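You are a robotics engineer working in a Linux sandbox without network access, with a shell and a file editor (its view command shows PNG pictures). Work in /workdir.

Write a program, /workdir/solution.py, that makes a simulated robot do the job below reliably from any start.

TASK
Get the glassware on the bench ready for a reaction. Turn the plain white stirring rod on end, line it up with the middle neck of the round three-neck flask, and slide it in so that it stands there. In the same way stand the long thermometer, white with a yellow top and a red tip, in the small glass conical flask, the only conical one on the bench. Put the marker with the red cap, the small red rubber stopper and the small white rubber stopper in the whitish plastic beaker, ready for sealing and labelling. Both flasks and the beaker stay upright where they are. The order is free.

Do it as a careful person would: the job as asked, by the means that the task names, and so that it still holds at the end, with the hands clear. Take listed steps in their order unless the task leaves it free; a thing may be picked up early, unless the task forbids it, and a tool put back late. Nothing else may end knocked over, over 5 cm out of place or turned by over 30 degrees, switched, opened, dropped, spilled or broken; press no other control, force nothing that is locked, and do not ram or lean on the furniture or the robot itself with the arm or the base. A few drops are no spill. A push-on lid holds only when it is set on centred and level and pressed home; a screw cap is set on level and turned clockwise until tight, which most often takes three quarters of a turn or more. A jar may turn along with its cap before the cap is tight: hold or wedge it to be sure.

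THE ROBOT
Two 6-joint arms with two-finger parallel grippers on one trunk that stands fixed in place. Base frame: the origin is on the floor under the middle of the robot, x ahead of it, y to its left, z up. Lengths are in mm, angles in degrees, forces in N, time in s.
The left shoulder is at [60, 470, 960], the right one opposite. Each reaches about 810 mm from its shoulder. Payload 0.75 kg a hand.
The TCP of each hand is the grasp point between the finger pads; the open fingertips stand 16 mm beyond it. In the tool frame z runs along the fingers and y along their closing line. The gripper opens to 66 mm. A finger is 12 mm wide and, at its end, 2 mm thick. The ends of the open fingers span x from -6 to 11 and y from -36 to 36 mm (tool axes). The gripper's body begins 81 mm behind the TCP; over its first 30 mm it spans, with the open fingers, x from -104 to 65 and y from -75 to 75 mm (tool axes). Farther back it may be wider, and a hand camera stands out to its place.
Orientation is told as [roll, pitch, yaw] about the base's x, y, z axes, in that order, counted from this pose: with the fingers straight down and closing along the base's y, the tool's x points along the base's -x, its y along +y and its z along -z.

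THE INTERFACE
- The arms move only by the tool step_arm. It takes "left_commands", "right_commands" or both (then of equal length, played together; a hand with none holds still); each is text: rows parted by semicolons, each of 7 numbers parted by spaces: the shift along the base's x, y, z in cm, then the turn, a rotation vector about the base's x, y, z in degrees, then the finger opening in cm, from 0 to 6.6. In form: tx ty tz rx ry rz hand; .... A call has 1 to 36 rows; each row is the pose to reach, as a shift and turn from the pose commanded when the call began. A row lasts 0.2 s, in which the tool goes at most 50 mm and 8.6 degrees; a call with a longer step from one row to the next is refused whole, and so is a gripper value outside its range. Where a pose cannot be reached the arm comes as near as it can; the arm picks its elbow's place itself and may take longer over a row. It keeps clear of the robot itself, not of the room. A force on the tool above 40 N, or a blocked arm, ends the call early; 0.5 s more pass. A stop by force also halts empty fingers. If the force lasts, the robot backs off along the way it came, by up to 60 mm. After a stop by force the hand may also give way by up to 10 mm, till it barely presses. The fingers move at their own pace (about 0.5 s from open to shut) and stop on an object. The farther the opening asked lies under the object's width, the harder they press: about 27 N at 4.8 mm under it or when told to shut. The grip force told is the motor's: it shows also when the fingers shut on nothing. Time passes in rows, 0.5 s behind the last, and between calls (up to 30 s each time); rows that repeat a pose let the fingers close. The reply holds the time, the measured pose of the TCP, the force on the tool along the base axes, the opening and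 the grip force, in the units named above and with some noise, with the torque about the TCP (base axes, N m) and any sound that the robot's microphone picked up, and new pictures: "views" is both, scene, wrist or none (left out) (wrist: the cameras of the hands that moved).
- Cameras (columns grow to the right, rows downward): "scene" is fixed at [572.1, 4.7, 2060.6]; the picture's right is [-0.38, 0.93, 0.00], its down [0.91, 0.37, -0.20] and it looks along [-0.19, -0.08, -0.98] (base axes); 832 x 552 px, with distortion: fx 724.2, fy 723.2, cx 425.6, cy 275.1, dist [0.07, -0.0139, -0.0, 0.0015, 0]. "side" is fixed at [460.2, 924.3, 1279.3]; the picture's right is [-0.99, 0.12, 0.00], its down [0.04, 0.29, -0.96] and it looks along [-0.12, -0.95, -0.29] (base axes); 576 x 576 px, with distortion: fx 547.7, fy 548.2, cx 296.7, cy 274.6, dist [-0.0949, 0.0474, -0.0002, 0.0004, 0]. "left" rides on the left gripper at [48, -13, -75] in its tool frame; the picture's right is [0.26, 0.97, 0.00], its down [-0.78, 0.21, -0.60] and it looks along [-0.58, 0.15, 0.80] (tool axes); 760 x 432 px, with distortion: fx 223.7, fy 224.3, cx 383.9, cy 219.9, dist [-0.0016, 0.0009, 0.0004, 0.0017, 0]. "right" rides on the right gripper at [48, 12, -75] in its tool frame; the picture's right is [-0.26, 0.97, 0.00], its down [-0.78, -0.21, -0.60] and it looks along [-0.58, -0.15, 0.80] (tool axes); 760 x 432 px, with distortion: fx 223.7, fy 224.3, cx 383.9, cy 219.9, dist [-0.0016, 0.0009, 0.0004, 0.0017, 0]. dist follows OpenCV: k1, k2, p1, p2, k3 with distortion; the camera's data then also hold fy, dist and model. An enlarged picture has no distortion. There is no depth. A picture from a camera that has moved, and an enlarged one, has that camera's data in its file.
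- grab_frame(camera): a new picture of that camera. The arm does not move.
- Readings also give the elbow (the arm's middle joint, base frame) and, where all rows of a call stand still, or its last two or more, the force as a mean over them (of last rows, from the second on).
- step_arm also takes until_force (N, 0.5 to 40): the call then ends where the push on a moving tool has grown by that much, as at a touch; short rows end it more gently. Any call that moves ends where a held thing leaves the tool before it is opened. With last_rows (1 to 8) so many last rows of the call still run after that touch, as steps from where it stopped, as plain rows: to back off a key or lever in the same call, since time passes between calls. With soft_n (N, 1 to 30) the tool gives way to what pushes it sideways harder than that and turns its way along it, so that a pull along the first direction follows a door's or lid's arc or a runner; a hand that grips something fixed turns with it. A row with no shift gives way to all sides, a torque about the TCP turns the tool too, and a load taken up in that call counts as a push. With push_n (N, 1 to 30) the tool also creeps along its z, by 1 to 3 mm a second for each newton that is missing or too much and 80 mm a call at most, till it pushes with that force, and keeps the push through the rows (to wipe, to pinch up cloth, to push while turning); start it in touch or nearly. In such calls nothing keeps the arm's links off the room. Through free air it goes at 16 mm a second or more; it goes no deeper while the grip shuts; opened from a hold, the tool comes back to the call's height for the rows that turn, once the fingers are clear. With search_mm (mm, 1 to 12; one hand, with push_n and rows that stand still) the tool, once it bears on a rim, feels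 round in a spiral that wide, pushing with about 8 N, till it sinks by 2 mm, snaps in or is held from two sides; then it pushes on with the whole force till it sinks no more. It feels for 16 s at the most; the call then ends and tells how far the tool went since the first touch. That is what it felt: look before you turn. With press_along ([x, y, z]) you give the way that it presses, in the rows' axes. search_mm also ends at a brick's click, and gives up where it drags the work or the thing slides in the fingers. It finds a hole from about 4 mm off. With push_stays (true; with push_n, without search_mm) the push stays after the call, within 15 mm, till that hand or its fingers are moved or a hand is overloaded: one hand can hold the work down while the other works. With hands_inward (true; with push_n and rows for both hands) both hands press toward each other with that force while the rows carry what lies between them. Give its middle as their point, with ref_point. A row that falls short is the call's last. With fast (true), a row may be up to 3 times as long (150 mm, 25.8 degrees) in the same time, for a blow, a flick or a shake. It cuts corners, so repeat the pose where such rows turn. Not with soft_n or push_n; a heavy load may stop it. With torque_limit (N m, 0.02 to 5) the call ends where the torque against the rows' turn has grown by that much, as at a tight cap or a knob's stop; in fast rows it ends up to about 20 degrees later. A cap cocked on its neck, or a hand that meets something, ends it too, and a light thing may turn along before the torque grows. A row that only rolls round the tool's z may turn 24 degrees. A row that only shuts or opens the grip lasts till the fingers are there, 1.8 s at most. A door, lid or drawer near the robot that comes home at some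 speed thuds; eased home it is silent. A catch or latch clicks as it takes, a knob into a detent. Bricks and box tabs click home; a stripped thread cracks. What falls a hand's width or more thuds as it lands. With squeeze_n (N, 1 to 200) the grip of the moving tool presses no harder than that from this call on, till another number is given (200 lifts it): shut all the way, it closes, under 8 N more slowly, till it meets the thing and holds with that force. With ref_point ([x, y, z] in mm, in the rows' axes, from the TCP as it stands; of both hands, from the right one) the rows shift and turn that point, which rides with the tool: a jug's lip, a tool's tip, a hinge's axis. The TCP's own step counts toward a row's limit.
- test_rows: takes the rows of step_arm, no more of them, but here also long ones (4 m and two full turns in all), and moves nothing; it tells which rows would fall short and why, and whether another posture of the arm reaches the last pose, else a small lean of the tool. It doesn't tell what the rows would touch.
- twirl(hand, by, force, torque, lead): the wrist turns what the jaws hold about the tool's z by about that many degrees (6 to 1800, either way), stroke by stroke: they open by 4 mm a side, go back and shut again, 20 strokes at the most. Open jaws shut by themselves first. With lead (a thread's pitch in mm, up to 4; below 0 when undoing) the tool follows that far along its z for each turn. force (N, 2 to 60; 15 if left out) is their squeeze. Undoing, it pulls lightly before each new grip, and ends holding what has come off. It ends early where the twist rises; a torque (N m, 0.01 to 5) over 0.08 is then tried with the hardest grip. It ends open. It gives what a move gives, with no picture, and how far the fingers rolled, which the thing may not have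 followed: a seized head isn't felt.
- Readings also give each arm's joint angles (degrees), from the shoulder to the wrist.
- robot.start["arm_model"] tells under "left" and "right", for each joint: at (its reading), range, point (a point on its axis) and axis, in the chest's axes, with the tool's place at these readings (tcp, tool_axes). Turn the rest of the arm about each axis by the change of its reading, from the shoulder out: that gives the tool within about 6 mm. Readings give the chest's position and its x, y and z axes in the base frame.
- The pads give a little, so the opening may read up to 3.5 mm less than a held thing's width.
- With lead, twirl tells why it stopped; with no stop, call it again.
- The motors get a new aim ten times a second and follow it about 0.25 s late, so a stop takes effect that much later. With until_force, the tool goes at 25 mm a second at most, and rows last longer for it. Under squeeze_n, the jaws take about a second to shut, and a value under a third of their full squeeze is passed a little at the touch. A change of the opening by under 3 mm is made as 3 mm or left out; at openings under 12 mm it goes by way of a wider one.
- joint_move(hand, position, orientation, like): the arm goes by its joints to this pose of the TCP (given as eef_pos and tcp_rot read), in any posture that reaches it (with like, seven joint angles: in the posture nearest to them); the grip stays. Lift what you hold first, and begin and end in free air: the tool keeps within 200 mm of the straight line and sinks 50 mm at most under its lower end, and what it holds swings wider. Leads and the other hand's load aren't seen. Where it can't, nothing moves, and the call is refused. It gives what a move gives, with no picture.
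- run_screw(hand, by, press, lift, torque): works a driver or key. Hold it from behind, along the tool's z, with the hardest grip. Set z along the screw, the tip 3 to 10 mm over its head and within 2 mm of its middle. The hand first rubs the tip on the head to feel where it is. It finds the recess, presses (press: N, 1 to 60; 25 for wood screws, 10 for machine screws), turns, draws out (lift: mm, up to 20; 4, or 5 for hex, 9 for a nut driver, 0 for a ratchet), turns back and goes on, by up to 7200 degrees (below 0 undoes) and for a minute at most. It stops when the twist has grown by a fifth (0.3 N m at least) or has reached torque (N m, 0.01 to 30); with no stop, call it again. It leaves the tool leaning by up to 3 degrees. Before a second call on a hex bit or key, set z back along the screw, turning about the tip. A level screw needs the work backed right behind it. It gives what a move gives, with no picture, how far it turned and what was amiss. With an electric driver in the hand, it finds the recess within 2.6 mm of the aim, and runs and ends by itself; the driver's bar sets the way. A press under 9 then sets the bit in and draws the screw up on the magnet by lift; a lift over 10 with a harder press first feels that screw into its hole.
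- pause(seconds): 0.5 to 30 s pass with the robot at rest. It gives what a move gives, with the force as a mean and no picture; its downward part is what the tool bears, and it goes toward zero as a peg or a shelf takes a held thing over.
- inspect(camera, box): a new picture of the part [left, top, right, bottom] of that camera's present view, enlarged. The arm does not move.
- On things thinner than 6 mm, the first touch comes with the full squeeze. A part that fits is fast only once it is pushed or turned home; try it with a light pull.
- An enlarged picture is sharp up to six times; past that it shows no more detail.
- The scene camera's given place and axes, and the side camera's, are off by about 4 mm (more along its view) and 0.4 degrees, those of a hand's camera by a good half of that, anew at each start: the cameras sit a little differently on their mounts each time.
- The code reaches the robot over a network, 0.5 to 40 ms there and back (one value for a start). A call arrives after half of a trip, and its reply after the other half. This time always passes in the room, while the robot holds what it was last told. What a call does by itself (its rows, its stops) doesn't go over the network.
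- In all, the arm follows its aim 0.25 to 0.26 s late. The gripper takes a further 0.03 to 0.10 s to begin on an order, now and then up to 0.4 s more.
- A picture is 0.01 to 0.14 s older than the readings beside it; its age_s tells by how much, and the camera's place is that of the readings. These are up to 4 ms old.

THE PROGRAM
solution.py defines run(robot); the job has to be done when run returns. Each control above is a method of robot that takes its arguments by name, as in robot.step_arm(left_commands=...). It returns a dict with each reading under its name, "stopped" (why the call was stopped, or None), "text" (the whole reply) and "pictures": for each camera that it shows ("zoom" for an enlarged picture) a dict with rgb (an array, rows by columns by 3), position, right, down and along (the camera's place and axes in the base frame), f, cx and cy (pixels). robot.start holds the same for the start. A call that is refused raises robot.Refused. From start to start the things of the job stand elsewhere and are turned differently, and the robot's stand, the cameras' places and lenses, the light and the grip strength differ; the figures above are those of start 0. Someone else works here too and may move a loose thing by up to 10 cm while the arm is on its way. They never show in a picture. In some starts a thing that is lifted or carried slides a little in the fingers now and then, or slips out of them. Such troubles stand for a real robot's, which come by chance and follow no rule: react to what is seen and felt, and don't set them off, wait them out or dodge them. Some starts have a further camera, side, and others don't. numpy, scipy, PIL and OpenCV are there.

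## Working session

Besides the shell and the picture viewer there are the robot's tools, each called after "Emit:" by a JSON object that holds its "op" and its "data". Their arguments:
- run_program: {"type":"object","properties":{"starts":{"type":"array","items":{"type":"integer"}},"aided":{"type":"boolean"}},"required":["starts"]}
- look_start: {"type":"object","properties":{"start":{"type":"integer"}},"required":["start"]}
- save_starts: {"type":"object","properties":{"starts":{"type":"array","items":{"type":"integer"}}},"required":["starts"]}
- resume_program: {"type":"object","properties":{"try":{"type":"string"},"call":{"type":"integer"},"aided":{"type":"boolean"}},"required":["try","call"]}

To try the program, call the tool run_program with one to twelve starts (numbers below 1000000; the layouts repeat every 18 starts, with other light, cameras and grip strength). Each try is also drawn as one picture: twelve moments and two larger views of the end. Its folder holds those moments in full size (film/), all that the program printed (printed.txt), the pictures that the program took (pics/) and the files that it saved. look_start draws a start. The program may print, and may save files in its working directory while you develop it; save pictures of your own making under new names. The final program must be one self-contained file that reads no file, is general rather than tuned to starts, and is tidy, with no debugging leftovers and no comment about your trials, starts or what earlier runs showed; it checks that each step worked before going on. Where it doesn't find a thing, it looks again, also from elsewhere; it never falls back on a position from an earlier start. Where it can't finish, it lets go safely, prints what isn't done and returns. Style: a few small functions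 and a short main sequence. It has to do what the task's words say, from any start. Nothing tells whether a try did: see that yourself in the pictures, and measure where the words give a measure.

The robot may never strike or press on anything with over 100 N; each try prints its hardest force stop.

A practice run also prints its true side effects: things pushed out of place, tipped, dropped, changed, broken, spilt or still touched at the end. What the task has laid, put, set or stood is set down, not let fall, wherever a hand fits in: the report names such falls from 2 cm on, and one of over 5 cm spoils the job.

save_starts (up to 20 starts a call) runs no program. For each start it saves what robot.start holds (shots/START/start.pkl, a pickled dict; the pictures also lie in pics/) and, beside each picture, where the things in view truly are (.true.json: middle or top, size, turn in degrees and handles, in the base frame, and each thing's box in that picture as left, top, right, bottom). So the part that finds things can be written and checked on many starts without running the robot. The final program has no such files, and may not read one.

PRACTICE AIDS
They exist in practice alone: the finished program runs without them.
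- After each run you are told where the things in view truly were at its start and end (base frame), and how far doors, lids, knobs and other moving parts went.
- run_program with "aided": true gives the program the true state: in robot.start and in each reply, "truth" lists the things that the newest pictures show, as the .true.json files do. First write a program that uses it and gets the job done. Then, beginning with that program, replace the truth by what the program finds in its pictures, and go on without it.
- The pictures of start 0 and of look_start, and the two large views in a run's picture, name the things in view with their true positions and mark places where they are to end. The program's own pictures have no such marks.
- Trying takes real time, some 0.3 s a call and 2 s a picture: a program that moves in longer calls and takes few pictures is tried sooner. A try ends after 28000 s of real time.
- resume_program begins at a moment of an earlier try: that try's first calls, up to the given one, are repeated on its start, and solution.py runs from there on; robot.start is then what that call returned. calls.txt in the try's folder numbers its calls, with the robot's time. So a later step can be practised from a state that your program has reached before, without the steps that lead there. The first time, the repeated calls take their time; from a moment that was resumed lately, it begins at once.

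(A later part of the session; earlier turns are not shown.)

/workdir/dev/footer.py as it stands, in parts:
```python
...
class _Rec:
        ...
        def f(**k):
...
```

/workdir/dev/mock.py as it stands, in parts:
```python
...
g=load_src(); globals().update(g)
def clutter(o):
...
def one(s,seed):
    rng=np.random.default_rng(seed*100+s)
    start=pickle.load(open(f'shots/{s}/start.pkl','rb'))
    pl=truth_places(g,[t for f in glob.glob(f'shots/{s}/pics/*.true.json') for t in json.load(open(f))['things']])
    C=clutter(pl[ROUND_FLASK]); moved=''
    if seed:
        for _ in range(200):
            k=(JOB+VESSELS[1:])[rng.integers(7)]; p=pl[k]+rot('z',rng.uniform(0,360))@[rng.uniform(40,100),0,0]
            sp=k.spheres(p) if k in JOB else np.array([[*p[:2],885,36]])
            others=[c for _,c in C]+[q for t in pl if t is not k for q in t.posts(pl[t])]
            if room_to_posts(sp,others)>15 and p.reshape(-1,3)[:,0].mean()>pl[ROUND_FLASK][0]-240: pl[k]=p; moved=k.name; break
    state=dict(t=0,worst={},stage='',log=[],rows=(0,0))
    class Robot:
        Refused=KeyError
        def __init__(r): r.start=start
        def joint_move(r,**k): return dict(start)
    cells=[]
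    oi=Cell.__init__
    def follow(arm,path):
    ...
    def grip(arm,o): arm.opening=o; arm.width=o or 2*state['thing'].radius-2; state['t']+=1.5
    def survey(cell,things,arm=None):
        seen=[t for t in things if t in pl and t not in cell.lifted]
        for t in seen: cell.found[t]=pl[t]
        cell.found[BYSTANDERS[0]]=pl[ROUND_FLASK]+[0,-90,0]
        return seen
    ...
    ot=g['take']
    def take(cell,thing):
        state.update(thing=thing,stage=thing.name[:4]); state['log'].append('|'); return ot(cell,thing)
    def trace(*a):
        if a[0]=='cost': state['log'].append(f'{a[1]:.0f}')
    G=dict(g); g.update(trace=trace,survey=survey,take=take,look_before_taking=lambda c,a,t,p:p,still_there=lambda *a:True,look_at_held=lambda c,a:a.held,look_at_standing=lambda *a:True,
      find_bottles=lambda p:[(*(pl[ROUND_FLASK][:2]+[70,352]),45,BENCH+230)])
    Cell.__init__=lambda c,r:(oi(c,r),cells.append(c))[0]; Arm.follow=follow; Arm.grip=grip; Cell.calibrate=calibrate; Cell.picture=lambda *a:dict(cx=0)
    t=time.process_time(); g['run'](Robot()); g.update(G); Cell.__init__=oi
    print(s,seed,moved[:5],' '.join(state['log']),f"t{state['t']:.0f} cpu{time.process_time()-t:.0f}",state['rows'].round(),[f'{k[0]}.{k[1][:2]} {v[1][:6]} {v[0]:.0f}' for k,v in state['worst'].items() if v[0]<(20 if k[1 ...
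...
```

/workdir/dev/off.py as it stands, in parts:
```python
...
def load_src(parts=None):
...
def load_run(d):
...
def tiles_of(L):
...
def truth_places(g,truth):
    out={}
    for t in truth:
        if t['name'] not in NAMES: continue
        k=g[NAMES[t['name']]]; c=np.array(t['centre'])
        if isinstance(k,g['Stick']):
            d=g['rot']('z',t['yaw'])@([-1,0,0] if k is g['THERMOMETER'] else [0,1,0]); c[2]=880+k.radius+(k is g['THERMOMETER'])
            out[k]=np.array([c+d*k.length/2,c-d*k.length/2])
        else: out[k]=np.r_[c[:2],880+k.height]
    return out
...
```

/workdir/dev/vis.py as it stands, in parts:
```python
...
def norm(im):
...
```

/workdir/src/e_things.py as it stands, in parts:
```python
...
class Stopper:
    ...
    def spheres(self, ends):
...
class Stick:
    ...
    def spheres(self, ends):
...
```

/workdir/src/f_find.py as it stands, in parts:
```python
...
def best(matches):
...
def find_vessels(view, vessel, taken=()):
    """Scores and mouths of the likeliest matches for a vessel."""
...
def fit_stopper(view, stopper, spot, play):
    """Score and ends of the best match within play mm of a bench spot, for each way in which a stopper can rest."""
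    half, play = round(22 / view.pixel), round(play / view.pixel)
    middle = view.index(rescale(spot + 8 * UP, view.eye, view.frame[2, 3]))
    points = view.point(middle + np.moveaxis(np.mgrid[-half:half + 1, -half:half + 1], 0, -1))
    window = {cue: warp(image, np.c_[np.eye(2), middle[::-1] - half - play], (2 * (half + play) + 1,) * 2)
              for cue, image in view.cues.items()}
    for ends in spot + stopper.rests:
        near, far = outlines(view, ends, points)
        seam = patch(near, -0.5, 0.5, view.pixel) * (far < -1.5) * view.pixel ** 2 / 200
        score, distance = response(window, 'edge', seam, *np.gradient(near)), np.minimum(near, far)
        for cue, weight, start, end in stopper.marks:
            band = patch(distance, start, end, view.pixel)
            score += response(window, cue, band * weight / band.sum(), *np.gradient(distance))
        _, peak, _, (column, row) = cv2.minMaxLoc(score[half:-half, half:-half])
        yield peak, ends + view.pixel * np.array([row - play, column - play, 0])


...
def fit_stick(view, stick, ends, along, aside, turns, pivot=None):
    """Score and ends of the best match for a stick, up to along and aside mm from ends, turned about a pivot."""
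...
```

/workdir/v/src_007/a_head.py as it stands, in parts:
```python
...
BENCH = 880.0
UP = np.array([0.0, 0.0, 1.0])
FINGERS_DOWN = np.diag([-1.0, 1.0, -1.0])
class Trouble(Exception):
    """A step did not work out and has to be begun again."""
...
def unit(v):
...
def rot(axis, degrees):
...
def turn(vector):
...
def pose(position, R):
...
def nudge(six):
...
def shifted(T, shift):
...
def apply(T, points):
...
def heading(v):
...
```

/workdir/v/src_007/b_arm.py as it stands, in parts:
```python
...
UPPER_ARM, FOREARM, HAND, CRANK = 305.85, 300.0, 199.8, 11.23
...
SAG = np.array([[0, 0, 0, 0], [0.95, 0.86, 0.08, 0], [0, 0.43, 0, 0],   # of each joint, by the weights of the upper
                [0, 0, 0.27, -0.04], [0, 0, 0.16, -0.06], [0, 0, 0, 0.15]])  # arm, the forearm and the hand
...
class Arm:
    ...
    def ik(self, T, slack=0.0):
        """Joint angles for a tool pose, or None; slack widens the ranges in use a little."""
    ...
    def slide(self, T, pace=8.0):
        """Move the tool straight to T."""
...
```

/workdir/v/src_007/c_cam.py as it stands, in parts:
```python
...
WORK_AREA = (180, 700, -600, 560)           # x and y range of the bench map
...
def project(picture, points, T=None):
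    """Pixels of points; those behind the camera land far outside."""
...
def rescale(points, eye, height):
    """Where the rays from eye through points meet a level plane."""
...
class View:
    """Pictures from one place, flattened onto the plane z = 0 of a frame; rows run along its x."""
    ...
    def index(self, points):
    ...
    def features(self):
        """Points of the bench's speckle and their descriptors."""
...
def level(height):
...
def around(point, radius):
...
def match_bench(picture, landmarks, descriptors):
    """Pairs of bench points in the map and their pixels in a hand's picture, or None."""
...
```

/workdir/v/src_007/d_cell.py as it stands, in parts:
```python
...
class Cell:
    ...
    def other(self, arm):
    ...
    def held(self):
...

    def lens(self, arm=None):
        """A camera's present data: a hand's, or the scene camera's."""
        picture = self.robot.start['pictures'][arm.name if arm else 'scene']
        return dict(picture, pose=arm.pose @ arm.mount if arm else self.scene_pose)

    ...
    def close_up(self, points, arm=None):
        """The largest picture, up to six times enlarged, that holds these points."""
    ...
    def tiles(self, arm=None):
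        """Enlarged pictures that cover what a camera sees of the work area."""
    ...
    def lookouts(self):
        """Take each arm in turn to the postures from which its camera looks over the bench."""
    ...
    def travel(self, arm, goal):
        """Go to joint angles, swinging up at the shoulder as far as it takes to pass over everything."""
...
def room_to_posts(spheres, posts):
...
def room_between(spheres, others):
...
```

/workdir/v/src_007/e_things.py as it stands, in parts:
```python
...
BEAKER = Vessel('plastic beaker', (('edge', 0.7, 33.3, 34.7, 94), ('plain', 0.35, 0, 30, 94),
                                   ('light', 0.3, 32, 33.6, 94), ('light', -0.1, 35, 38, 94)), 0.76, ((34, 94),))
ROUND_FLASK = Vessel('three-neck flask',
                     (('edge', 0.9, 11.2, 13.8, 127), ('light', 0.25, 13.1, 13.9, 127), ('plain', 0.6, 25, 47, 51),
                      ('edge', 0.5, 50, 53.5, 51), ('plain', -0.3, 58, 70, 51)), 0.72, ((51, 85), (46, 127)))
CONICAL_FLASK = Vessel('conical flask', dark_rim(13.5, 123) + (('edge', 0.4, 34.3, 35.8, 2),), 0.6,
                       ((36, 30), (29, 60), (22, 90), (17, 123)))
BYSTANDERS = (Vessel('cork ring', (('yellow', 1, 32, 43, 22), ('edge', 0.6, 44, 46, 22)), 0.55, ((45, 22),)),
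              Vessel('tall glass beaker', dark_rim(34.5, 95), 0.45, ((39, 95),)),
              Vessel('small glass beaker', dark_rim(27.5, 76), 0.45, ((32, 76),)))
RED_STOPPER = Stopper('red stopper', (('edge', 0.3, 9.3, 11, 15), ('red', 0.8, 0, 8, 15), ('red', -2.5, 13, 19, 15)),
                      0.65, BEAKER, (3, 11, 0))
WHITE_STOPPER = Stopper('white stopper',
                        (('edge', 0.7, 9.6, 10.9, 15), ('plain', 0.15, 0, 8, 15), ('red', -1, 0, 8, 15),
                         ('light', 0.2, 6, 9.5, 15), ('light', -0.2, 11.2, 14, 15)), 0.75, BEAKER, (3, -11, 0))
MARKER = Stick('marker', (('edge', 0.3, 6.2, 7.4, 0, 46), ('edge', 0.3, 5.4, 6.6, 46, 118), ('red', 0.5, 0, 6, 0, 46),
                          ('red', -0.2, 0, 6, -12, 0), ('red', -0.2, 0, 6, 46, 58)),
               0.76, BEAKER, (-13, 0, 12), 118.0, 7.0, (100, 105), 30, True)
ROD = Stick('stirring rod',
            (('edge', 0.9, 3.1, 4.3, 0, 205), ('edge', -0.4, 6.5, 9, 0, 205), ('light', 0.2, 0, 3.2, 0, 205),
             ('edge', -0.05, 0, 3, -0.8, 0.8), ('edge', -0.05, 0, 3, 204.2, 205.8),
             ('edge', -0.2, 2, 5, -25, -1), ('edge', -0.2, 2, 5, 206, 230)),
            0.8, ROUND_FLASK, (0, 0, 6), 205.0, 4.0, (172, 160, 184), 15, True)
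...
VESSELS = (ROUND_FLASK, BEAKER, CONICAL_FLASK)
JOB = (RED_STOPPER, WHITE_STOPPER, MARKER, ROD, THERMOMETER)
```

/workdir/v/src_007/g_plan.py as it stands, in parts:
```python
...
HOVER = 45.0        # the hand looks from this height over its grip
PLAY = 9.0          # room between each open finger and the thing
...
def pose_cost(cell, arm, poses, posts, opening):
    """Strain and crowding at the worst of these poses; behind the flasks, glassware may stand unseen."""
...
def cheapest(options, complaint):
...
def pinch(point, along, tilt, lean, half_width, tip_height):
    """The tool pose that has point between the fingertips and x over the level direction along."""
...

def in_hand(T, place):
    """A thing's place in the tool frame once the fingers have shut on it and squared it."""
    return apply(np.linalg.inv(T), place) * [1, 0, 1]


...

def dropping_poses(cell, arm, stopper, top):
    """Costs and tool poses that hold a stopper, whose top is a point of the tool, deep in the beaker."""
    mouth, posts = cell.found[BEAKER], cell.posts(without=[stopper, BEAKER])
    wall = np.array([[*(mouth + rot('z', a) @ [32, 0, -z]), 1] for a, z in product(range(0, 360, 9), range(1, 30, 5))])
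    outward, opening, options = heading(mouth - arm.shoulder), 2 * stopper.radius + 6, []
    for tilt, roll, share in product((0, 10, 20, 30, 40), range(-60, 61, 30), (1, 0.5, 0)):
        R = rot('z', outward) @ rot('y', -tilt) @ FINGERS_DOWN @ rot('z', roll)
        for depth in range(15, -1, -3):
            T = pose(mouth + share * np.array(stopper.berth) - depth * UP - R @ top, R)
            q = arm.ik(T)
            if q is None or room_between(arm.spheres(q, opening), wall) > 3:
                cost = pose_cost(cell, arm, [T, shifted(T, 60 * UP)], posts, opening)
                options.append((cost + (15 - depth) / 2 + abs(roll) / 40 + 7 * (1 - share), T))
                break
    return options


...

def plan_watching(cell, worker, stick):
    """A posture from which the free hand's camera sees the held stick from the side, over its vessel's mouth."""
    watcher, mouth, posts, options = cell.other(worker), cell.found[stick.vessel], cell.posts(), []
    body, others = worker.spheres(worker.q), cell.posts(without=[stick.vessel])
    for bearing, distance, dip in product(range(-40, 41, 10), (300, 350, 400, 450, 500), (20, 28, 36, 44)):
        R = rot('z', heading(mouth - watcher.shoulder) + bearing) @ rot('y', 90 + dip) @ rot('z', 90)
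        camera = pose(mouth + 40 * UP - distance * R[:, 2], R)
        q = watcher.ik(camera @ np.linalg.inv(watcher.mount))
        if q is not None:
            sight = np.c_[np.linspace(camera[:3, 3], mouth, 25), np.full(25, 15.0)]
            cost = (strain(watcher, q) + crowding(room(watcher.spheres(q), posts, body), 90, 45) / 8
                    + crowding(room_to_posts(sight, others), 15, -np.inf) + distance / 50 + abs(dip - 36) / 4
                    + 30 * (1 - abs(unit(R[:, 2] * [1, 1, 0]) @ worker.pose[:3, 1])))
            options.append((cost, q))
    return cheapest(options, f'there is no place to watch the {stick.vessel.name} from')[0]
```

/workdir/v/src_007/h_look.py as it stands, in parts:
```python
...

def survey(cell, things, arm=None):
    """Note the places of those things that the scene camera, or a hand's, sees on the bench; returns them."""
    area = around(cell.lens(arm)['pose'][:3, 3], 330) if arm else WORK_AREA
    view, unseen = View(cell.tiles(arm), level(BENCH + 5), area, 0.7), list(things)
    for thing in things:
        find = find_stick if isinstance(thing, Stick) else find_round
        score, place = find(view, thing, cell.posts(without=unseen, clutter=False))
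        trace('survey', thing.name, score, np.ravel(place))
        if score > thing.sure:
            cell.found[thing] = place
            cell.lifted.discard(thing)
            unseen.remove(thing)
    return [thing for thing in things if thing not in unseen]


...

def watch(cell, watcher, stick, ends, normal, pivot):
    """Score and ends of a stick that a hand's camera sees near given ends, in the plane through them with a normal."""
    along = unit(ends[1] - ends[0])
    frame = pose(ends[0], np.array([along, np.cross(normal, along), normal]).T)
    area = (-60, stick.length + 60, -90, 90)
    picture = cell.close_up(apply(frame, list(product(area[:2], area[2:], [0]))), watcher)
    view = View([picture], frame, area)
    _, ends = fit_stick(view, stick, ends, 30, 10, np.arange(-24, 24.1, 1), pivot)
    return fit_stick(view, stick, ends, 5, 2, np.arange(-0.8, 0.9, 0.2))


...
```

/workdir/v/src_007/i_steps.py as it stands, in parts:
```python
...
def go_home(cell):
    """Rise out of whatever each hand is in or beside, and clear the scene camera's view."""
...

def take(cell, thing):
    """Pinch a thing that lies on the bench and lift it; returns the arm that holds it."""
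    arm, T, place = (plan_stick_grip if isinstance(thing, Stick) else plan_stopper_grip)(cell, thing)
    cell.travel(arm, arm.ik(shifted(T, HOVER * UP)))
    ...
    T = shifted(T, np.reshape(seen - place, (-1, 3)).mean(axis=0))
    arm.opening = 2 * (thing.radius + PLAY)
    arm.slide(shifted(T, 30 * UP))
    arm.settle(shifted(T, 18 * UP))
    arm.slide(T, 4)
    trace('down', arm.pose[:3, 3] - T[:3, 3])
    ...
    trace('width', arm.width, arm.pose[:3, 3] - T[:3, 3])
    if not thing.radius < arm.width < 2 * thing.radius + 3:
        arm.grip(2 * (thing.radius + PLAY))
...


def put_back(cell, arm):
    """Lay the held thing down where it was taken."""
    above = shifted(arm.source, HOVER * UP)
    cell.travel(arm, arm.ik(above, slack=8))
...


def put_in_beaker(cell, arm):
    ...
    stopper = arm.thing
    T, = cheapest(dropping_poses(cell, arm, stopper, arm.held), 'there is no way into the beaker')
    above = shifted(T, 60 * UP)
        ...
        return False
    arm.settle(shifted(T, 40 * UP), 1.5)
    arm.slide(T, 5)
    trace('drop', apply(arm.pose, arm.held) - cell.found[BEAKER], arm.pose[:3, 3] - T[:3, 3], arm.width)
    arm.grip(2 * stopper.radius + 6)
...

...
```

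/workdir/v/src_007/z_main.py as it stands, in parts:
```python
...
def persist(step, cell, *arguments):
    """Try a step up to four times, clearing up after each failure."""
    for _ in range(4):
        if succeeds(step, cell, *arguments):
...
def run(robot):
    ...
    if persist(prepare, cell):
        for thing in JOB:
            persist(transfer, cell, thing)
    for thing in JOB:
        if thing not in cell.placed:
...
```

```bash
cd /workdir && python3 - <<'E'
p='src/f_find.py'; s=open(p).read()
s=s.replace("        yield peak, ends + view.pixel * np.array([row - play, column - play, 0])","        yield peak + 0.03 * (ends[0, 2] == BENCH + 15), ends + view.pixel * np.array([row - play, column - play, 0])")
open(p,'w').write(s)

p='src/h_look.py'; s=open(p).read()
old=s[s.index("def survey("):s.index("def watch(")]
new='''def survey(cell, things, arm=None, doubt=0.0):
    """Note the places of those things that the scene camera, or a hand's, sees on the bench; returns them."""
    area = around(cell.lens(arm)['pose'][:3, 3], 330) if arm else WORK_AREA
    view, unseen = View(cell.tiles(arm), level(BENCH + 5), area, 0.7), list(things)
    for thing in things:
        find = {Vessel: find_vessels, Stopper: find_stoppers, Stick: find_sticks}[type(thing)]
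        matches = find(view, thing, cell.posts(without=unseen, clutter=False))
        score, place = best((score + 0.2 * cell.expects(thing, place), place) for score, place in matches)
        trace('survey', thing.name, score, np.ravel(place))
        if score > thing.sure - doubt:
            cell.found[thing] = place
            cell.lifted.discard(thing)
            unseen.remove(thing)
    return [thing for thing in things if thing not in unseen]


def locate(cell, *wanted):
    """Find anew all that is still to be used; what is wanted now is also looked for with the hands' cameras."""
    loose = [thing for thing in JOB if thing not in cell.placed | cell.held()]
    vessels = [vessel for vessel in VESSELS if any(thing.vessel is vessel for thing in set(JOB) - cell.placed)]
    seen = survey(cell, vessels + list(BYSTANDERS) + loose)
    missing = [thing for thing in wanted if thing not in seen]
    if missing:
        for arm in cell.lookouts():
            seen += survey(cell, missing, arm)
            missing = [thing for thing in wanted if thing not in seen]
            if not missing:
                return go_home(cell)
        if survey(cell, missing, doubt=0.12) != missing:
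            raise Trouble(f'the {missing[0].name} is nowhere to be seen')


def look_before_taking(cell, arm, thing, ends):
    """The thing's ends as the hovering hand's own camera sees them."""
    middle = ends.mean(axis=0)
    if isinstance(thing, Stick):
        view = View([cell.picture(arm)], level(middle[2]), around(middle, thing.length / 2 + 50))
        score, seen = fit_stick(view, thing, ends, 15, 8, np.arange(-4, 4.1, 0.5))
    else:
        picture = cell.close_up(middle + list(product((-35, 35), (-35, 35), [0])), arm)
        view = View([picture], level(middle[2]), around(middle, 40), 0.35)
        score, seen = best(fit_stopper(view, thing, np.r_[middle[:2], BENCH], 12))
    trace('hover', thing.name, score, np.ravel(seen - ends))
    if score < 0.7 * thing.sure:
        raise Trouble(f'the {thing.name} is no longer where it was')
    return seen


def still_there(cell, vessel, arm):
    """Whether the scene camera or a hand's sees a vessel where it was found, or it has been found there twice."""
    mouth = cell.found[vessel]
    corners = [mouth + offset for offset in product((-70, 70), (-70, 70), (-vessel.height, 0))]
    for camera in (None, arm):
        view = View([cell.close_up(corners, camera)], level(mouth[2]), around(mouth, 110))
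        score, seen = best(match for match in find_vessels(view, vessel) if cell.expects(vessel, match[1]))
        trace('there', vessel.name, score, seen is not None and seen - mouth)
        if score > 0.6 * vessel.sure:
            return True
    cell.doubted.append(mouth)
    return any(np.linalg.norm(mouth - earlier) < 3 for earlier in cell.doubted[:-1])


'''
s=s.replace(old,new); open(p,'w').write(s)

p='src/d_cell.py'; s=open(p).read()
s=s.replace('''    def lens(self''','''    def expects(self, thing, place):
        """Whether a thing was last found at this place."""
        middle = np.reshape(self.found.get(thing, -UP) - place, (-1, 3)).mean(axis=0)
        return np.linalg.norm(middle) < 4

    def lens(self''')
open(p,'w').write(s)

p='src/g_plan.py'; s=open(p).read()
old=s[s.index("def dropping_poses("):s.index("def plan_watching(")]
new='''def dropping_poses(cell, arm, stopper, middle):
    """Costs and tool poses that hold a stopper, whose middle is a point of the tool, deep in the beaker."""
    mouth, posts = cell.found[BEAKER], cell.posts(without=[stopper, BEAKER])
    wall = np.array([[*(mouth + rot('z', a) @ [32, 0, -z]), 1] for a, z in product(range(0, 360, 9), range(1, 30, 5))])
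    outward, opening, options = heading(mouth - arm.shoulder), 2 * stopper.radius + 6, []
    for tilt, roll, share in product(range(0, 51, 10), range(-60, 61, 30), (1, 0.5, 0)):
        R = rot('z', outward) @ rot('y', -tilt) @ FINGERS_DOWN @ rot('z', roll)
        for depth in range(22, 0, -3):
            T = pose(mouth + share * np.array(stopper.berth) - depth * UP - R @ middle, R)
            q = arm.ik(T)
            if q is None or room_between(arm.spheres(q, opening), wall) > 3:
                cost = pose_cost(cell, arm, [T, shifted(T, 60 * UP)], posts, opening)
                options.append((cost + (22 - depth) / 2 + abs(roll) / 40 + 7 * (1 - share), T))
                break
    return options


def plan_stopper_grip(cell, stopper):
    """The best arm and pose to pinch a stopper's upper part, and the stopper's ends."""
    posts, ends, options = cell.posts(without=[stopper]), cell.found[stopper], []
    axis = unit(ends[0] - ends[1])
    point, tip_height = ends[0] - 2 * axis, BENCH + 2.5
    yaws = [(yaw, 0) for yaw in range(0, 360, 15)]
    if axis[2] < -0.9:
        point, tip_height = ends[1] + 3 * axis, BENCH + 6
    elif axis[2] < 0.9:     # on its side, it only holds across the cap or, less well, end to end
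        yaws = [(heading(axis) + yaw + skew, abs(skew) / 2 + yaw % 180 / 4)
                for yaw, skew in product(range(0, 360, 90), (0, -10, 10))]
    for arm in cell.arms:
        later = min((cost for cost, _ in dropping_poses(cell, arm, stopper, 11 * UP)), default=np.inf)
        for (yaw, risk), tilt, lean in product(yaws, range(-50, 51, 10), (0, -12, 12)):
            T = pinch(point, rot('z', yaw)[:, 0], tilt, lean, stopper.radius, tip_height)
            cost = pose_cost(cell, arm, [T, shifted(T, HOVER * UP)], posts, 2 * (stopper.radius + PLAY))
            twist = 1 + T[:2, 0] @ unit((point - arm.shoulder)[:2])
            options.append((cost + later + risk + tilt ** 2 / 120 + abs(lean) / 2 + twist, arm, T, ends))
    return cheapest(options, f'there is no way to take the {stopper.name}')


'''
s=s.replace(old,new); open(p,'w').write(s)

p='src/i_steps.py'; s=open(p).read()
old=s[s.index("def take("):s.index("    arm.opening = 2 * (thing.radius + PLAY)\n    arm.slide(shifted(T, 30")]
new='''def approach(cell, thing):
    """Hover over a thing until the hand's camera bears out how it lies; returns the arm, its grip and the ends."""
    for _ in range(3):
        arm, T, ends = (plan_stick_grip if isinstance(thing, Stick) else plan_stopper_grip)(cell, thing)
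        cell.travel(cell.other(arm), cell.other(arm).home)
        cell.travel(arm, arm.ik(shifted(T, HOVER * UP)))
        seen = cell.found[thing] = look_before_taking(cell, arm, thing, ends)
        shift = (seen - ends).mean(axis=0)
        if np.linalg.norm(shift) < 6 and unit(seen[1] - seen[0]) @ unit(ends[1] - ends[0]) > 0.97:
            return arm, shifted(T, shift), seen
    raise Trouble(f'it is unclear how the {thing.name} lies')


def take(cell, thing):
    """Pinch a thing that lies on the bench and lift it; returns the arm that holds it."""
    arm, T, seen = approach(cell, thing)
'''
s=s.replace(old,new)
s=s.replace("    if not thing.radius < arm.width < 2 * thing.radius + 3:","    if not 3 < arm.width < 2 * thing.radius + 3:")
s=s.replace("dropping_poses(cell, arm, stopper, arm.held)","dropping_poses(cell, arm, stopper, arm.held.mean(axis=0))")
s=s.replace("apply(arm.pose, arm.held) - cell.found[BEAKER]","apply(arm.pose, arm.held[0]) - cell.found[BEAKER]")
open(p,'w').write(s)

p='dev/off.py'; s=open(p).read()
s=s.replace("        else: out[k]=np.r_[c[:2],880+k.height]","        elif isinstance(k,g['Stopper']): out[k]=k.rests[0]+np.r_[c[:2],880]\n        else: out[k]=np.r_[c[:2],880+k.height]")
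open(p,'w').write(s)

p='dev/mock.py'; s=open(p).read()
s=s.replace("k=(JOB+VESSELS[1:])[rng.integers(7)]; p=pl[k]+rot('z',rng.uniform(0,360))@[rng.uniform(40,100),0,0]",
 "k=(JOB+VESSELS[1:])[rng.integers(7 if seed<50 else 2)]; p=pl[k]+rot('z',rng.uniform(0,360))@[rng.uniform(40,100),0,0]\n            if isinstance(k,Stopper): p=k.rests[max(0,rng.integers(-15,32))]+np.r_[p[0,:2],BENCH]")
s=s.replace("if room_to_posts(sp,others)>15 and","if room_to_posts(sp,others)>(15 if seed<50 else 3) and")
s=s.replace("    C=clutter(pl[ROUND_FLASK]); moved=''","    off=np.r_[rng.uniform(-7,7,2),0]*(seed>0); pl={k:v+off for k,v in pl.items()}\n    C=clutter(pl[ROUND_FLASK]); moved=''")
s=s.replace("def survey(cell,things,arm=None):","def survey(cell,things,arm=None,doubt=0):")
s=s.replace("t=time.process_time(); g['run'](Robot())","g['JOB']=JOB[:2] if seed>=50 else JOB; t=time.process_time(); g['run'](Robot())")
open(p,'w').write(s)
E
(python3 -m dev.mock 0 17 50 51 52 > v/m1.txt 2>&1 &) ; python3 -m dev.mock 0 17 53 54 55 > v/m2.txt 2>&1; sleep 20; cat v/m1.txt v/m2.txt | grep -c cpu; cat v/m1.txt v/m2.txt | grep -B0 -A1 "Not done" | cut -c1-150 | head -20; cat v/m1.txt v/m2.txt | grep cpu | grep -v "\[\]" | cut -c1-150 | head -30
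```

```text
108
Not done: the red stopper is not in the plastic beaker.
9 50 red s | 17 | 9 9 t528 cpu7 [29.  5.] []
--
Not done: the red stopper is not in the plastic beaker.
0 52 red s | 17 | 12 11 t527 cpu8 [28.  5.] []
--
Not done: the red stopper is not in the plastic beaker.
7 53 red s | 17 | 11 10 t533 cpu7 [34.  5.] ['whit.tr three- -2', 'whit.sl three- -11', 'whit.se three- -7']
--
Not done: the red stopper is not in the plastic beaker.
10 55 red s | 22 | 12 12 t535 cpu9 [28.  5.] ['whit.sl stirri 3']
1 50 white | 14 14 | 8 8 t219 cpu5 [28.  5.] ['red .tr three- 10', 'red .sl three- -7', 'red .se three- -5']
2 50 red s | 12 12 | 6 6 t215 cpu5 [34.  5.] ['whit.tr three- 2', 'whit.sl three- -18', 'whit.se three- -14']
3 50 white | 10 8 | 24 6 t217 cpu5 [34.  5.] ['red .tr plasti 19', 'whit.tr plasti -2', 'whit.sl three- -16', 'whit.se three- -16']
4 50 red s | 15 14 | 17 7 t223 cpu4 [30.  5.] ['whit.tr plasti 8']
6 50 red s | 27 7 | 8 8 t215 cpu3 [28.  5.] ['red .sl marker -1', 'red .se marker 7']
8 50 white | 35 14 | 12 9 t224 cpu3 [35.  5.] ['red .tr plasti 1']
11 50 red s | 14 12 | 9 8 t218 cpu3 [33.  5.] ['red .tr three- 12', 'red .sl three- -14', 'red .se three- 4']
12 50 white | 15 14 | 9 9 t215 cpu3 [30.  5.] ['red .tr three- -2', 'red .sl three- -6', 'red .se three- -3']
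13 50 red s | 9 8 | 6 6 t210 cpu3 [28.  5.] ['red .tr three- 17', 'red .sl three- 3', 'red .se three- 4']
14 50 white | 15 13 | 8 9 t216 cpu3 [28.  5.] ['red .tr three- 15', 'red .sl three- -4', 'red .se three- -2']
15 50 red s | 12 6 | 6 4 t218 cpu3 [29.  5.] ['red .tr plasti 17', 'whit.tr three- 10', 'whit.sl three- 8']
16 50 white | 13 12 | 10 6 t219 cpu3 [28.  5.] ['whit.tr plasti 11']
17 50 red s | 32 7 | 8 8 t210 cpu3 [29.  5.] ['red .sl white  5']
0 51 white | 17 17 | 18 10 t220 cpu3 [28.  5.] ['whit.tr plasti 9']
2 51 red s | 14 16 | 6 6 t220 cpu3 [31.  5.] ['whit.tr three- 2', 'whit.sl three- -18', 'whit.se three- -14']
3 51 red s | 40 8 | 8 6 t215 cpu3 [38.  6.] ['red .tr three- -0', 'red .sl three- -16', 'red .se three- -16', 'whit.sl three- 3', 'whit.se three- 6']
4 51 white | 15 13 | 17 15 t218 cpu3 [28.  5.] ['whit.tr plasti 19', 'whit.sl conica -8']
5 51 white | 13 12 | 33 9 t220 cpu3 [28.  5.] ['whit.tr three- -32', 'whit.sl three- -62', 'whit.se three- -59']
7 51 white | 16 16 | 11 10 t216 cpu3 [28.  5.] ['whit.sl three- -15', 'whit.se three- 4']
8 51 white | 22 16 | 10 15 t219 cpu3 [35.  5.] ['red .tr plasti 18', 'red .sl three- 8']
10 51 red s | 22 16 | 12 12 t223 cpu3 [34.  5.] ['whit.sl stirri 3']
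11 51 red s | 14 12 | 8 8 t219 cpu3 [32.  5.] ['red .tr three- -7', 'red .sl three- -14', 'red .se three- -9']
12 51 white | 15 14 | 9 10 t215 cpu3 [35.  5.] ['red .tr three- -7', 'red .sl three- -20', 'red .se three- -11']
13 51 white | 9 8 | 6 6 t214 cpu3 [32.  5.] ['whit.sl three- -3']
14 51 red s | 17 13 | 8 8 t215 cpu3 [31.  5.] ['red .tr plasti 18', 'whit.tr three- 1', 'whit.sl three- -14', 'whit.se three- -1']
15 51 red s | 6 5 | 6 6 t217 cpu5 [30.  5.] ['red .tr conica -11', 'red .sl conica -15', 'red .se conica -13', 'whit.tr three- 11', 'whit.sl three- 8'
16 51 white | 13 6 | 8 7 t221 cpu4 [28.  5.] ['whit.sl three- -5']
2 52 white | 13 12 | 15 5 t221 cpu3 [28.  5.] ['whit.tr three- -3', 'whit.sl three- -12', 'whit.se three- -12']
3 52 red s | 9 10 | 7 6 t212 cpu3 [41.  6.] ['red .tr three- -15', 'red .sl three- -19', 'red .se three- -19', 'whit.sl three- 3', 'whit.se three- 6']
4 52 red s | 15 12 | 18 7 t224 cpu3 [30.  5.] ['whit.tr plasti 8']
```

```bash
cd /workdir && python3 - <<'E'
p='dev/mock.py'; s=open(p).read()
s=s.replace("g['JOB']=JOB[:2] if seed>=50 else JOB; t=time.process_time(); g['run'](Robot())",
"""t=time.process_time(); fails=[]; g['print']=lambda m:fails.append(m)
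    if seed>=50: g['transfer']=lambda c,th,f=g['transfer']:f(c,th) if isinstance(th,Stopper) else c.placed.add(th)
    g['run'](Robot())
    if fails: print('FAIL',s,seed,fails[0],{k.name[:5]:np.reshape(v,(-1,3)).mean(0)[:2].round().tolist() for k,v in pl.items() if k not in JOB[2:]},[(v[0]-v[1]).round() for k,v in pl.items() if k in JOB[:2]])
    pass""")
open(p,'w').write(s)
E
(python3 -m dev.mock 0 17 50 51 52 > v/m1.txt 2>&1 &) ; python3 -m dev.mock 0 17 53 54 55 > v/m2.txt 2>&1; sleep 15; cat v/m1.txt v/m2.txt | grep -c cpu; cat v/m1.txt v/m2.txt | grep FAIL | cut -c1-330 | head; cat v/m1.txt v/m2.txt | grep cpu | grep -E " -?[0-3]'| -[0-9]+'" | cut -c1-150 | head -20
```

```text
108
FAIL 9 50 Trouble: there is no way into the beaker. {'red s': [349.0, 110.0], 'plast': [366.0, -53.0], 'white': [329.0, 257.0], 'three': [566.0, 142.0], 'conic': [485.0, -126.0]} [array([-11.,  -8.,   7.]), array([ 0.,  0., 15.])]
FAIL 0 52 Trouble: there is no way into the beaker. {'red s': [391.0, 201.0], 'plast': [450.0, -5.0], 'white': [334.0, 30.0], 'three': [567.0, 136.0], 'conic': [515.0, -126.0]} [array([-12.,   5.,   7.]), array([ 0.,  0., 15.])]
FAIL 7 53 Trouble: there is no way into the beaker. {'red s': [341.0, 52.0], 'plast': [456.0, 12.0], 'white': [479.0, 141.0], 'three': [570.0, 185.0], 'conic': [540.0, -148.0]} [array([-13.,  -3.,   7.]), array([ 0.,  0., 15.])]
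FAIL 10 55 Trouble: there is no way into the beaker. {'red s': [433.0, 62.0], 'plast': [384.0, -80.0], 'white': [348.0, 73.0], 'three': [575.0, 147.0], 'conic': [532.0, -45.0]} [array([-13.,   3.,   7.]), array([ 0.,  0., 15.])]
3 50 white | 12 8 | 30 6 t218 cpu3 [34.  5.] ['red .tr plasti 15', 'whit.tr plasti -1']
8 50 white | 35 14 | 12 9 t224 cpu3 [35.  5.] ['red .tr plasti 1']
11 51 red s | 30 12 | 8 8 t222 cpu3 [32.  5.] ['red .tr three- 3', 'red .sl three- 4', 'red .se three- 6']
3 52 red s | 32 8 | 8 6 t221 cpu3 [34.  5.] ['red .tr three- 3', 'red .sl three- 4', 'red .se three- 5', 'whit.tr plasti 16']
10 53 white | 35 18 | 18 13 t224 cpu4 [31.  5.] ['red .sl white  2']
7 55 red s | 33 13 | 16 9 t218 cpu3 [28.  5.] ['red .tr plasti 20', 'red .sl marker 3']
11 55 red s | 49 11 | 8 8 t221 cpu3 [32.  5.] ['red .tr plasti -1', 'red .sl three- -1']
```

```bash
cd /workdir && cat > t31.py <<'E'
import dev.mock as m
from dev.mock import *
od=g['dropping_poses']
def dp(cell,arm,st,mid):
    o=od(cell,arm,st,mid); print(arm.name,mid,len(o),sorted(round(c,1) for c,_ in o if c<1e9)[:4]); return o
g['dropping_poses']=dp
one(9,50)
E
python3 t31.py | head -5
```

```text
left [ 0.  0. 11.] 40 [np.float64(16.3), np.float64(17.5), np.float64(18.6)]
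right [ 0.  0. 11.] 69 [np.float64(7.5), np.float64(8.2), np.float64(8.2), np.float64(9.0)]
left [-4.83  0.   10.9 ] 31 []
left [ 0.  0. 11.] 60 [np.float64(9.0), np.float64(11.1), np.float64(11.2), np.float64(11.9)]
right [ 0.  0. 11.] 48 [np.float64(11.2), np.float64(12.6), np.float64(12.9), np.float64(13.0)]
```

```bash
cd /workdir && python3 - <<'E'
p='src/g_plan.py'; s=open(p).read()
s=s.replace('''def dropping_poses(cell, arm, stopper, middle):
    """Costs and tool poses that hold a stopper, whose middle is a point of the tool, deep in the beaker."""''','''def dropping_poses(cell, arm, stopper):
    """Costs and tool poses that hold a stopper as deep in the beaker as the fingers go."""''')
s=s.replace("depth * UP - R @ middle, R)","depth * UP - 11 * R[:, 2], R)").replace("dropping_poses(cell, arm, stopper, 11 * UP)","dropping_poses(cell, arm, stopper)")
s=s.replace("[T, shifted(T, HOVER * UP)]","[T, backed(T, HOVER)]").replace("[T, shifted(T, 60 * UP)]","[T, backed(T, 60)]")
s=s.replace('''def in_hand(''','''def backed(T, distance):
    """The pose some way off T, halfway between straight up and straight back along the fingers."""
    return shifted(T, distance * unit(UP - T[:3, 2]))


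def in_hand(''')
open(p,'w').write(s)
p='src/i_steps.py'; s=open(p).read()
s=s.replace("dropping_poses(cell, arm, stopper, arm.held.mean(axis=0))","dropping_poses(cell, arm, stopper)")
for a,b in (("shifted(T, HOVER * UP)","backed(T, HOVER)"),("shifted(T, 30 * UP)","backed(T, 30)"),("shifted(T, 18 * UP)","backed(T, 20)"),("shifted(arm.source, HOVER * UP)","backed(arm.source, HOVER)"),("shifted(T, 60 * UP)","backed(T, 60)"),("shifted(T, 40 * UP)","backed(T, 45)")):
    assert a in s,a; s=s.replace(a,b)
open(p,'w').write(s)
p='src/z_main.py'; s=open(p).read()
s=s.replace('''    """Try a step up to four times, clearing up after each failure."""
    for _ in range(4):''','''    """Try a step up to three times, clearing up after each failure."""
    for _ in range(3):''')
s=s.replace('''        for thing in JOB:
            persist(transfer, cell, thing)
''','''        for last_round, thing in product((False, True), JOB):
            in_the_way = thing is MARKER and not cell.placed >= {RED_STOPPER, WHITE_STOPPER}
            if thing not in cell.placed and (last_round or not in_the_way):
                persist(transfer, cell, thing)
''')
open(p,'w').write(s)
E
(python3 -m dev.mock 0 17 50 52 55 1 2 > v/m1.txt 2>&1 &) ; python3 -m dev.mock 0 17 53 51 0 3 4 > v/m2.txt 2>&1; sleep 30; cat v/m1.txt v/m2.txt | grep -c cpu; cat v/m1.txt v/m2.txt | grep FAIL | cut -c1-300 | head; cat v/m1.txt v/m2.txt | grep cpu | grep -E " -?[0-3]'| -[0-9]+'" | cut -c1-170 | head -20
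```

```text
Still running in the background as job /tmp/bash_jobs.1000/b7cedf2ddcb7 (pid 3842).
```

```bash
cd /workdir && cat v/m1.txt v/m2.txt | grep -c cpu; cat v/m1.txt v/m2.txt | grep FAIL | cut -c1-300 | head; cat v/m1.txt v/m2.txt | grep cpu | grep -E " -?[0-3]'| -[0-9]+'" | cut -c1-190 | head -20; grep -h "^[0-9]* 0 " v/m2.txt | cut -c1-100 | head -18
```

```text
180
7 55 red s | 32 14 | 15 9 t216 cpu3 [28.  5.] ['red .sl marker 3']
10 53 white | 32 18 | 15 10 t226 cpu5 [29.  5.] ['red .sl white  2']
2 0  | 13 12 | 7 5 | 9 2 11 | 2 1 12 | 2 1 8 t475 cpu8 [31.  5.] ['mark.sl conica 3']
0 0  | 15 15 | 11 10 | 8 3 7 | 11 1 13 | 2 1 13 t462 cpu7 [33.  5.] []
1 0  | 16 14 | 8 8 | 15 3 6 | 11 1 13 | 2 1 11 t469 cpu7 [35.  5.] []
2 0  | 13 12 | 7 5 | 9 2 11 | 2 1 12 | 2 1 8 t475 cpu8 [31.  5.] ['mark.sl conica 3']
3 0  | 10 8 | 8 6 | 6 5 7 | 3 1 14 | 2 1 11 t472 cpu9 [36.  5.] ['whit.tr plasti 16']
4 0  | 15 14 | 16 8 | 4 3 7 | 2 1 13 | 3 1 12 t468 cpu8 [29.  5.] ['whit.tr plasti 16']
5 0  | 12 11 | 8 8 | 4 3 9 | 2 1 14 | 4 1 14 t473 cpu7 [29.  5.] []
6 0  | 22 13 | 8 8 | 15 5 7 | 2 1 14 | 2 1 12 t467 cpu7 [34.  5.] []
7 0  | 14 14 | 15 9 | 4 3 8 | 2 1 14 | 2 1 14 t469 cpu7 [34.  5.] []
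8 0  | 25 16 | 9 9 | 7 3 7 | 18 3 13 | 2 1 14 t492 cpu6 [32.  5.] []
9 0  | 16 15 | 9 9 | 4 3 7 | 2 1 13 | 2 1 12 t464 cpu6 [32.  5.] []
10 0  | 20 8 | 10 10 | 4 3 10 | 2 1 13 | 3 2 10 t476 cpu6 [34.  5.] []
11 0  | 25 14 | 8 8 | 4 3 7 | 7 1 10 | 8 1 11 t471 cpu11 [30.  5.] ['ther.tr small 11', 'ther.sl sma
12 0  | 19 14 | 8 8 | 6 3 7 | 2 1 14 | 2 1 12 t466 cpu12 [31.  5.] ['red .tr three- 20']
13 0  | 9 8 | 6 6 | 8 3 7 | 2 1 14 | 2 1 11 t464 cpu13 [28.  5.] []
14 0  | 16 14 | 13 8 | 12 2 10 | 5 1 14 | 2 1 14 t464 cpu11 [29.  5.] []
15 0  | 12 5 | 13 5 | 4 3 7 | 12 1 12 | 2 1 12 t464 cpu11 [34.  5.] ['red .tr conica 20']
16 0  | 12 6 | 6 6 | 4 3 9 | 3 1 10 | 2 1 14 t472 cpu11 [32.  5.] []
17 0  | 11 11 | 8 8 | 4 3 7 | 2 1 14 | 2 1 9 t471 cpu11 [33.  5.] []
```

```bash
cd /workdir
cat > dev/calcache.py <<'E'
"""cache SIFT matches of the calibration pictures: python3 -m dev.calcache RUN"""
from dev.off import *
g=load_src('abcdef'); globals().update(g)
for d in sorted(glob.glob(f'runs/{sys.argv[1]}_*')):
    L=load_run(d); ts=tiles_of(L)
    lm,de=View(ts,level(BENCH),WORK_AREA,0.9).features()
    out=[]
    for p in L['pics']:
        if p['cam']!='scene' and 'calibrate' in p['by'][:2]:
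            a=p['arms'][p['cam']]; m=match_bench(rgb(p),lm,de); del p['rgb']
            key=p['cam']+'_joint angles'; hist=[np.delete(r[key],2) for n,k,r in L['log'][:p['call']] if n=='step_arm' and key in r]
            if m: out.append(dict(cam=p['cam'],read=a['q'],mount=a['mount'],pic=p,known=m[0],uv=m[1],prev=hist[-2]))
    view=View(ts,level(BENCH+5),WORK_AREA,0.7); pl=truth_places(g,L['start']['truth']); pairs=[]; taken=[]
    for k in (ROUND_FLASK,BEAKER,CONICAL_FLASK,RED_STOPPER,WHITE_STOPPER,MARKER,ROD):
        if k not in pl: continue
        f={Vessel:find_vessels,Stopper:find_stoppers,Stick:find_sticks}[type(k)]
        ms=[(s,p) for s,p in f(view,k,taken or [(0,0,1,0)]) if np.linalg.norm(np.reshape(p-pl[k],(-1,3)).mean(0))<30]
        if ms: pairs.append((k.name,np.reshape(best(ms)[1],(-1,3)).mean(0),np.reshape(pl[k],(-1,3)).mean(0)))
    pickle.dump(dict(shots=out,pairs=pairs,scene=ts[0]['pose'],chest=L['start']['chest position']),open(f'v/cal_{os.path.basename(d)}.pkl','wb')); print(d,len(out),len(pairs),L['start']['chest position'],flush=True)
E
python3 -m dev.calcache 007
```

```text
runs/007_start200 14 7 [-0.0, -0.0, 959.9]
runs/007_start201 14 7 [-0.0, 0.1, 960.1]
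runs/007_start202 14 7 [0.1, -0.0, 960.0]
runs/007_start203 14 7 [-0.1, 0.0, 959.8]
runs/007_start204 14 7 [-0.1, 0.1, 960.0]
runs/007_start205 14 7 [0.1, 0.0, 960.1]
runs/007_start206 14 7 [-0.1, -0.0, 960.0]
runs/007_start207 14 7 [0.0, -0.0, 960.0]
runs/007_start208 14 7 [0.1, 0.0, 959.9]
runs/007_start209 14 7 [0.1, -0.1, 960.0]
```

```bash
cd /workdir && cat > dev/calmodel.py <<'E'
from dev.off import *
g=load_src('abcdef'); globals().update(g)
GROUPS=dict(off=(6,2),mt=(3,2.5),mr=(3,.25),flex=(4,1),base=(3,3),tilt=(2,.5),link=(2,3),lash=(6,.3),skew=(4,.5),gain=(6,1))
def fk(side,read,P,way):
    q=read+P['off']+P['lash']*way+P['gain']*read/100
    def chain(q):
        R=turn([*P['tilt'],0])@rot('z',q[0])@rot('x',P['skew'][0]); S=np.array([60,470*side,960.])+P['base']
        e=S+(UPPER_ARM+P['link'][0])*(R@rot('y',q[1]+CRANK))[:,2]; h=R[:,1]
        R=R@rot('y',q[1])@rot('x',P['skew'][1])@rot('y',q[2]); w=e+(FOREARM+P['link'][1])*R[:,2]; f=R[:,2]
        R=R@rot('z',q[3])@rot('x',P['skew'][2]); a5=R[:,1]; R=R@rot('y',q[4])@rot('x',P['skew'][3])@rot('z',q[5])
        return S,e,w,R,np.array([UP,h,h,f,a5,R[:,2]])
    S,e,w,R,axes=chain(q)
    if P['flex'].any():
        lev=np.array([unit(e-S),unit(w-e),R[:,2],R[:,0]]); sag=(axes@np.cross(UP,lev).T*SAG).sum(1)
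        S,e,w,R,axes=chain(q+sag*np.r_[0,P['flex'],0])
    return pose(w+HAND*R[:,2],R)
def fit(D,groups,truth=0.0,fixed={}):
    names=['off','mt','mr']+list(groups); sig=np.concatenate([[GROUPS[n][1]]*GROUPS[n][0] for n in names]); n=len(sig)
    def unpack(x):
        out={}
        for k,cam in enumerate(('left','right')):
            P={a:np.array(fixed.get(a,np.zeros(b[0])),float) for a,b in GROUPS.items()}; i=6+k*n
            for a in names: P[a]=P[a]+x[i:i+GROUPS[a][0]]; i+=GROUPS[a][0]
            out[cam]=P
        return D['scene']@nudge(x[:6]),out
    def remap(scene,pts,h): return rescale(apply(scene@np.linalg.inv(D['scene']),pts),scene[:3,3],h)
    def off(scene): return np.array([(remap(scene,a,a[2])-b)[:2] for _,a,b in D['pairs']])
    def mis(x,parts=False):
        scene,Ps=unpack(x); E=[]
        for s in D['shots']:
            side=1 if s['cam']=='left' else -1; P=Ps[s['cam']]
            way=np.sign(s['read']-s['prev']*np.array([-side,1,1,-side,1,-side]))
            T=fk(side,s['read'],P,way)@s['mount']@nudge(np.r_[P['mt'],P['mr']])
            E.append((project(s['pic'],remap(scene,s['known'][::2],BENCH),T)-s['uv'][::2]).ravel()*1.41)
        E=np.concatenate(E)
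        if parts: return E/1.41
        return np.r_[2*x/np.r_[[5]*3,[.4]*3,sig,sig],E,truth*off(scene).ravel()]
    r=least_squares(mis,np.zeros(6+2*n),loss='soft_l1',f_scale=2.0,x_scale='jac',ftol=1e-5)
    scene,Ps=unpack(r.x)
    return np.sqrt(np.mean(mis(r.x,True)**2)),off(scene),Ps,r.x[:6]
def data(pre='007'): return [pickle.load(open(f,'rb')) for f in sorted(glob.glob(f'v/cal_{pre}*.pkl'))]
if __name__=='__main__':
    Ds=data()
    for gs in sys.argv[1:]:
        gs=[a for a in gs.split('+') if a!='-']; R=[fit(D,gs) for D in Ds]
        print(gs,'rms',np.array([r[0] for r in R]),'frame',np.array([np.linalg.norm(r[1].mean(0)) for r in R]).round(1),flush=True)
E
(python3 -m dev.calmodel - flex base tilt > v/m1.txt 2>&1 &); python3 -m dev.calmodel link lash skew gain; sleep 10; cat v/m1.txt
```

```text
['link'] rms [0.33 0.4  0.33 0.3  0.33 0.29 0.3  0.3  0.42 0.33] frame [6.8 2.8 7.1 3.  1.7 5.9 6.6 6.2 6.2 7.8]
['lash'] rms [0.31 0.3  0.31 0.25 0.31 0.28 0.28 0.31 0.39 0.31] frame [6.8 3.8 6.9 2.7 1.4 5.5 5.3 4.6 6.8 7. ]
['skew'] rms [0.33 0.35 0.3  0.27 0.32 0.29 0.29 0.31 0.36 0.31] frame [6.2 3.9 6.7 3.2 1.8 5.1 5.6 3.6 6.3 5.8]
['gain'] rms [0.3  0.34 0.3  0.29 0.31 0.29 0.28 0.29 0.38 0.3 ] frame [7.4 4.8 6.5 2.9 2.5 5.5 7.  5.3 6.7 6.6]
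[] rms [0.34 0.42 0.33 0.31 0.33 0.31 0.31 0.34 0.45 0.38] frame [6.3 3.7 6.7 3.3 1.8 5.  5.7 3.8 6.5 6.2]
['flex'] rms [0.31 0.38 0.31 0.3  0.32 0.3  0.3  0.3  0.4  0.35] frame [7.3 3.2 7.4 2.9 1.6 5.4 6.4 5.2 7.6 6.5]
['base'] rms [0.33 0.4  0.32 0.3  0.32 0.29 0.3  0.31 0.36 0.31] frame [5.6 3.1 5.2 1.6 0.9 3.8 5.  3.7 4.4 5.8]
['tilt'] rms [0.32 0.36 0.31 0.29 0.32 0.3  0.3  0.29 0.36 0.33] frame [6.3 4.3 6.8 3.1 2.  4.7 5.9 3.7 6.2 6.1]
```

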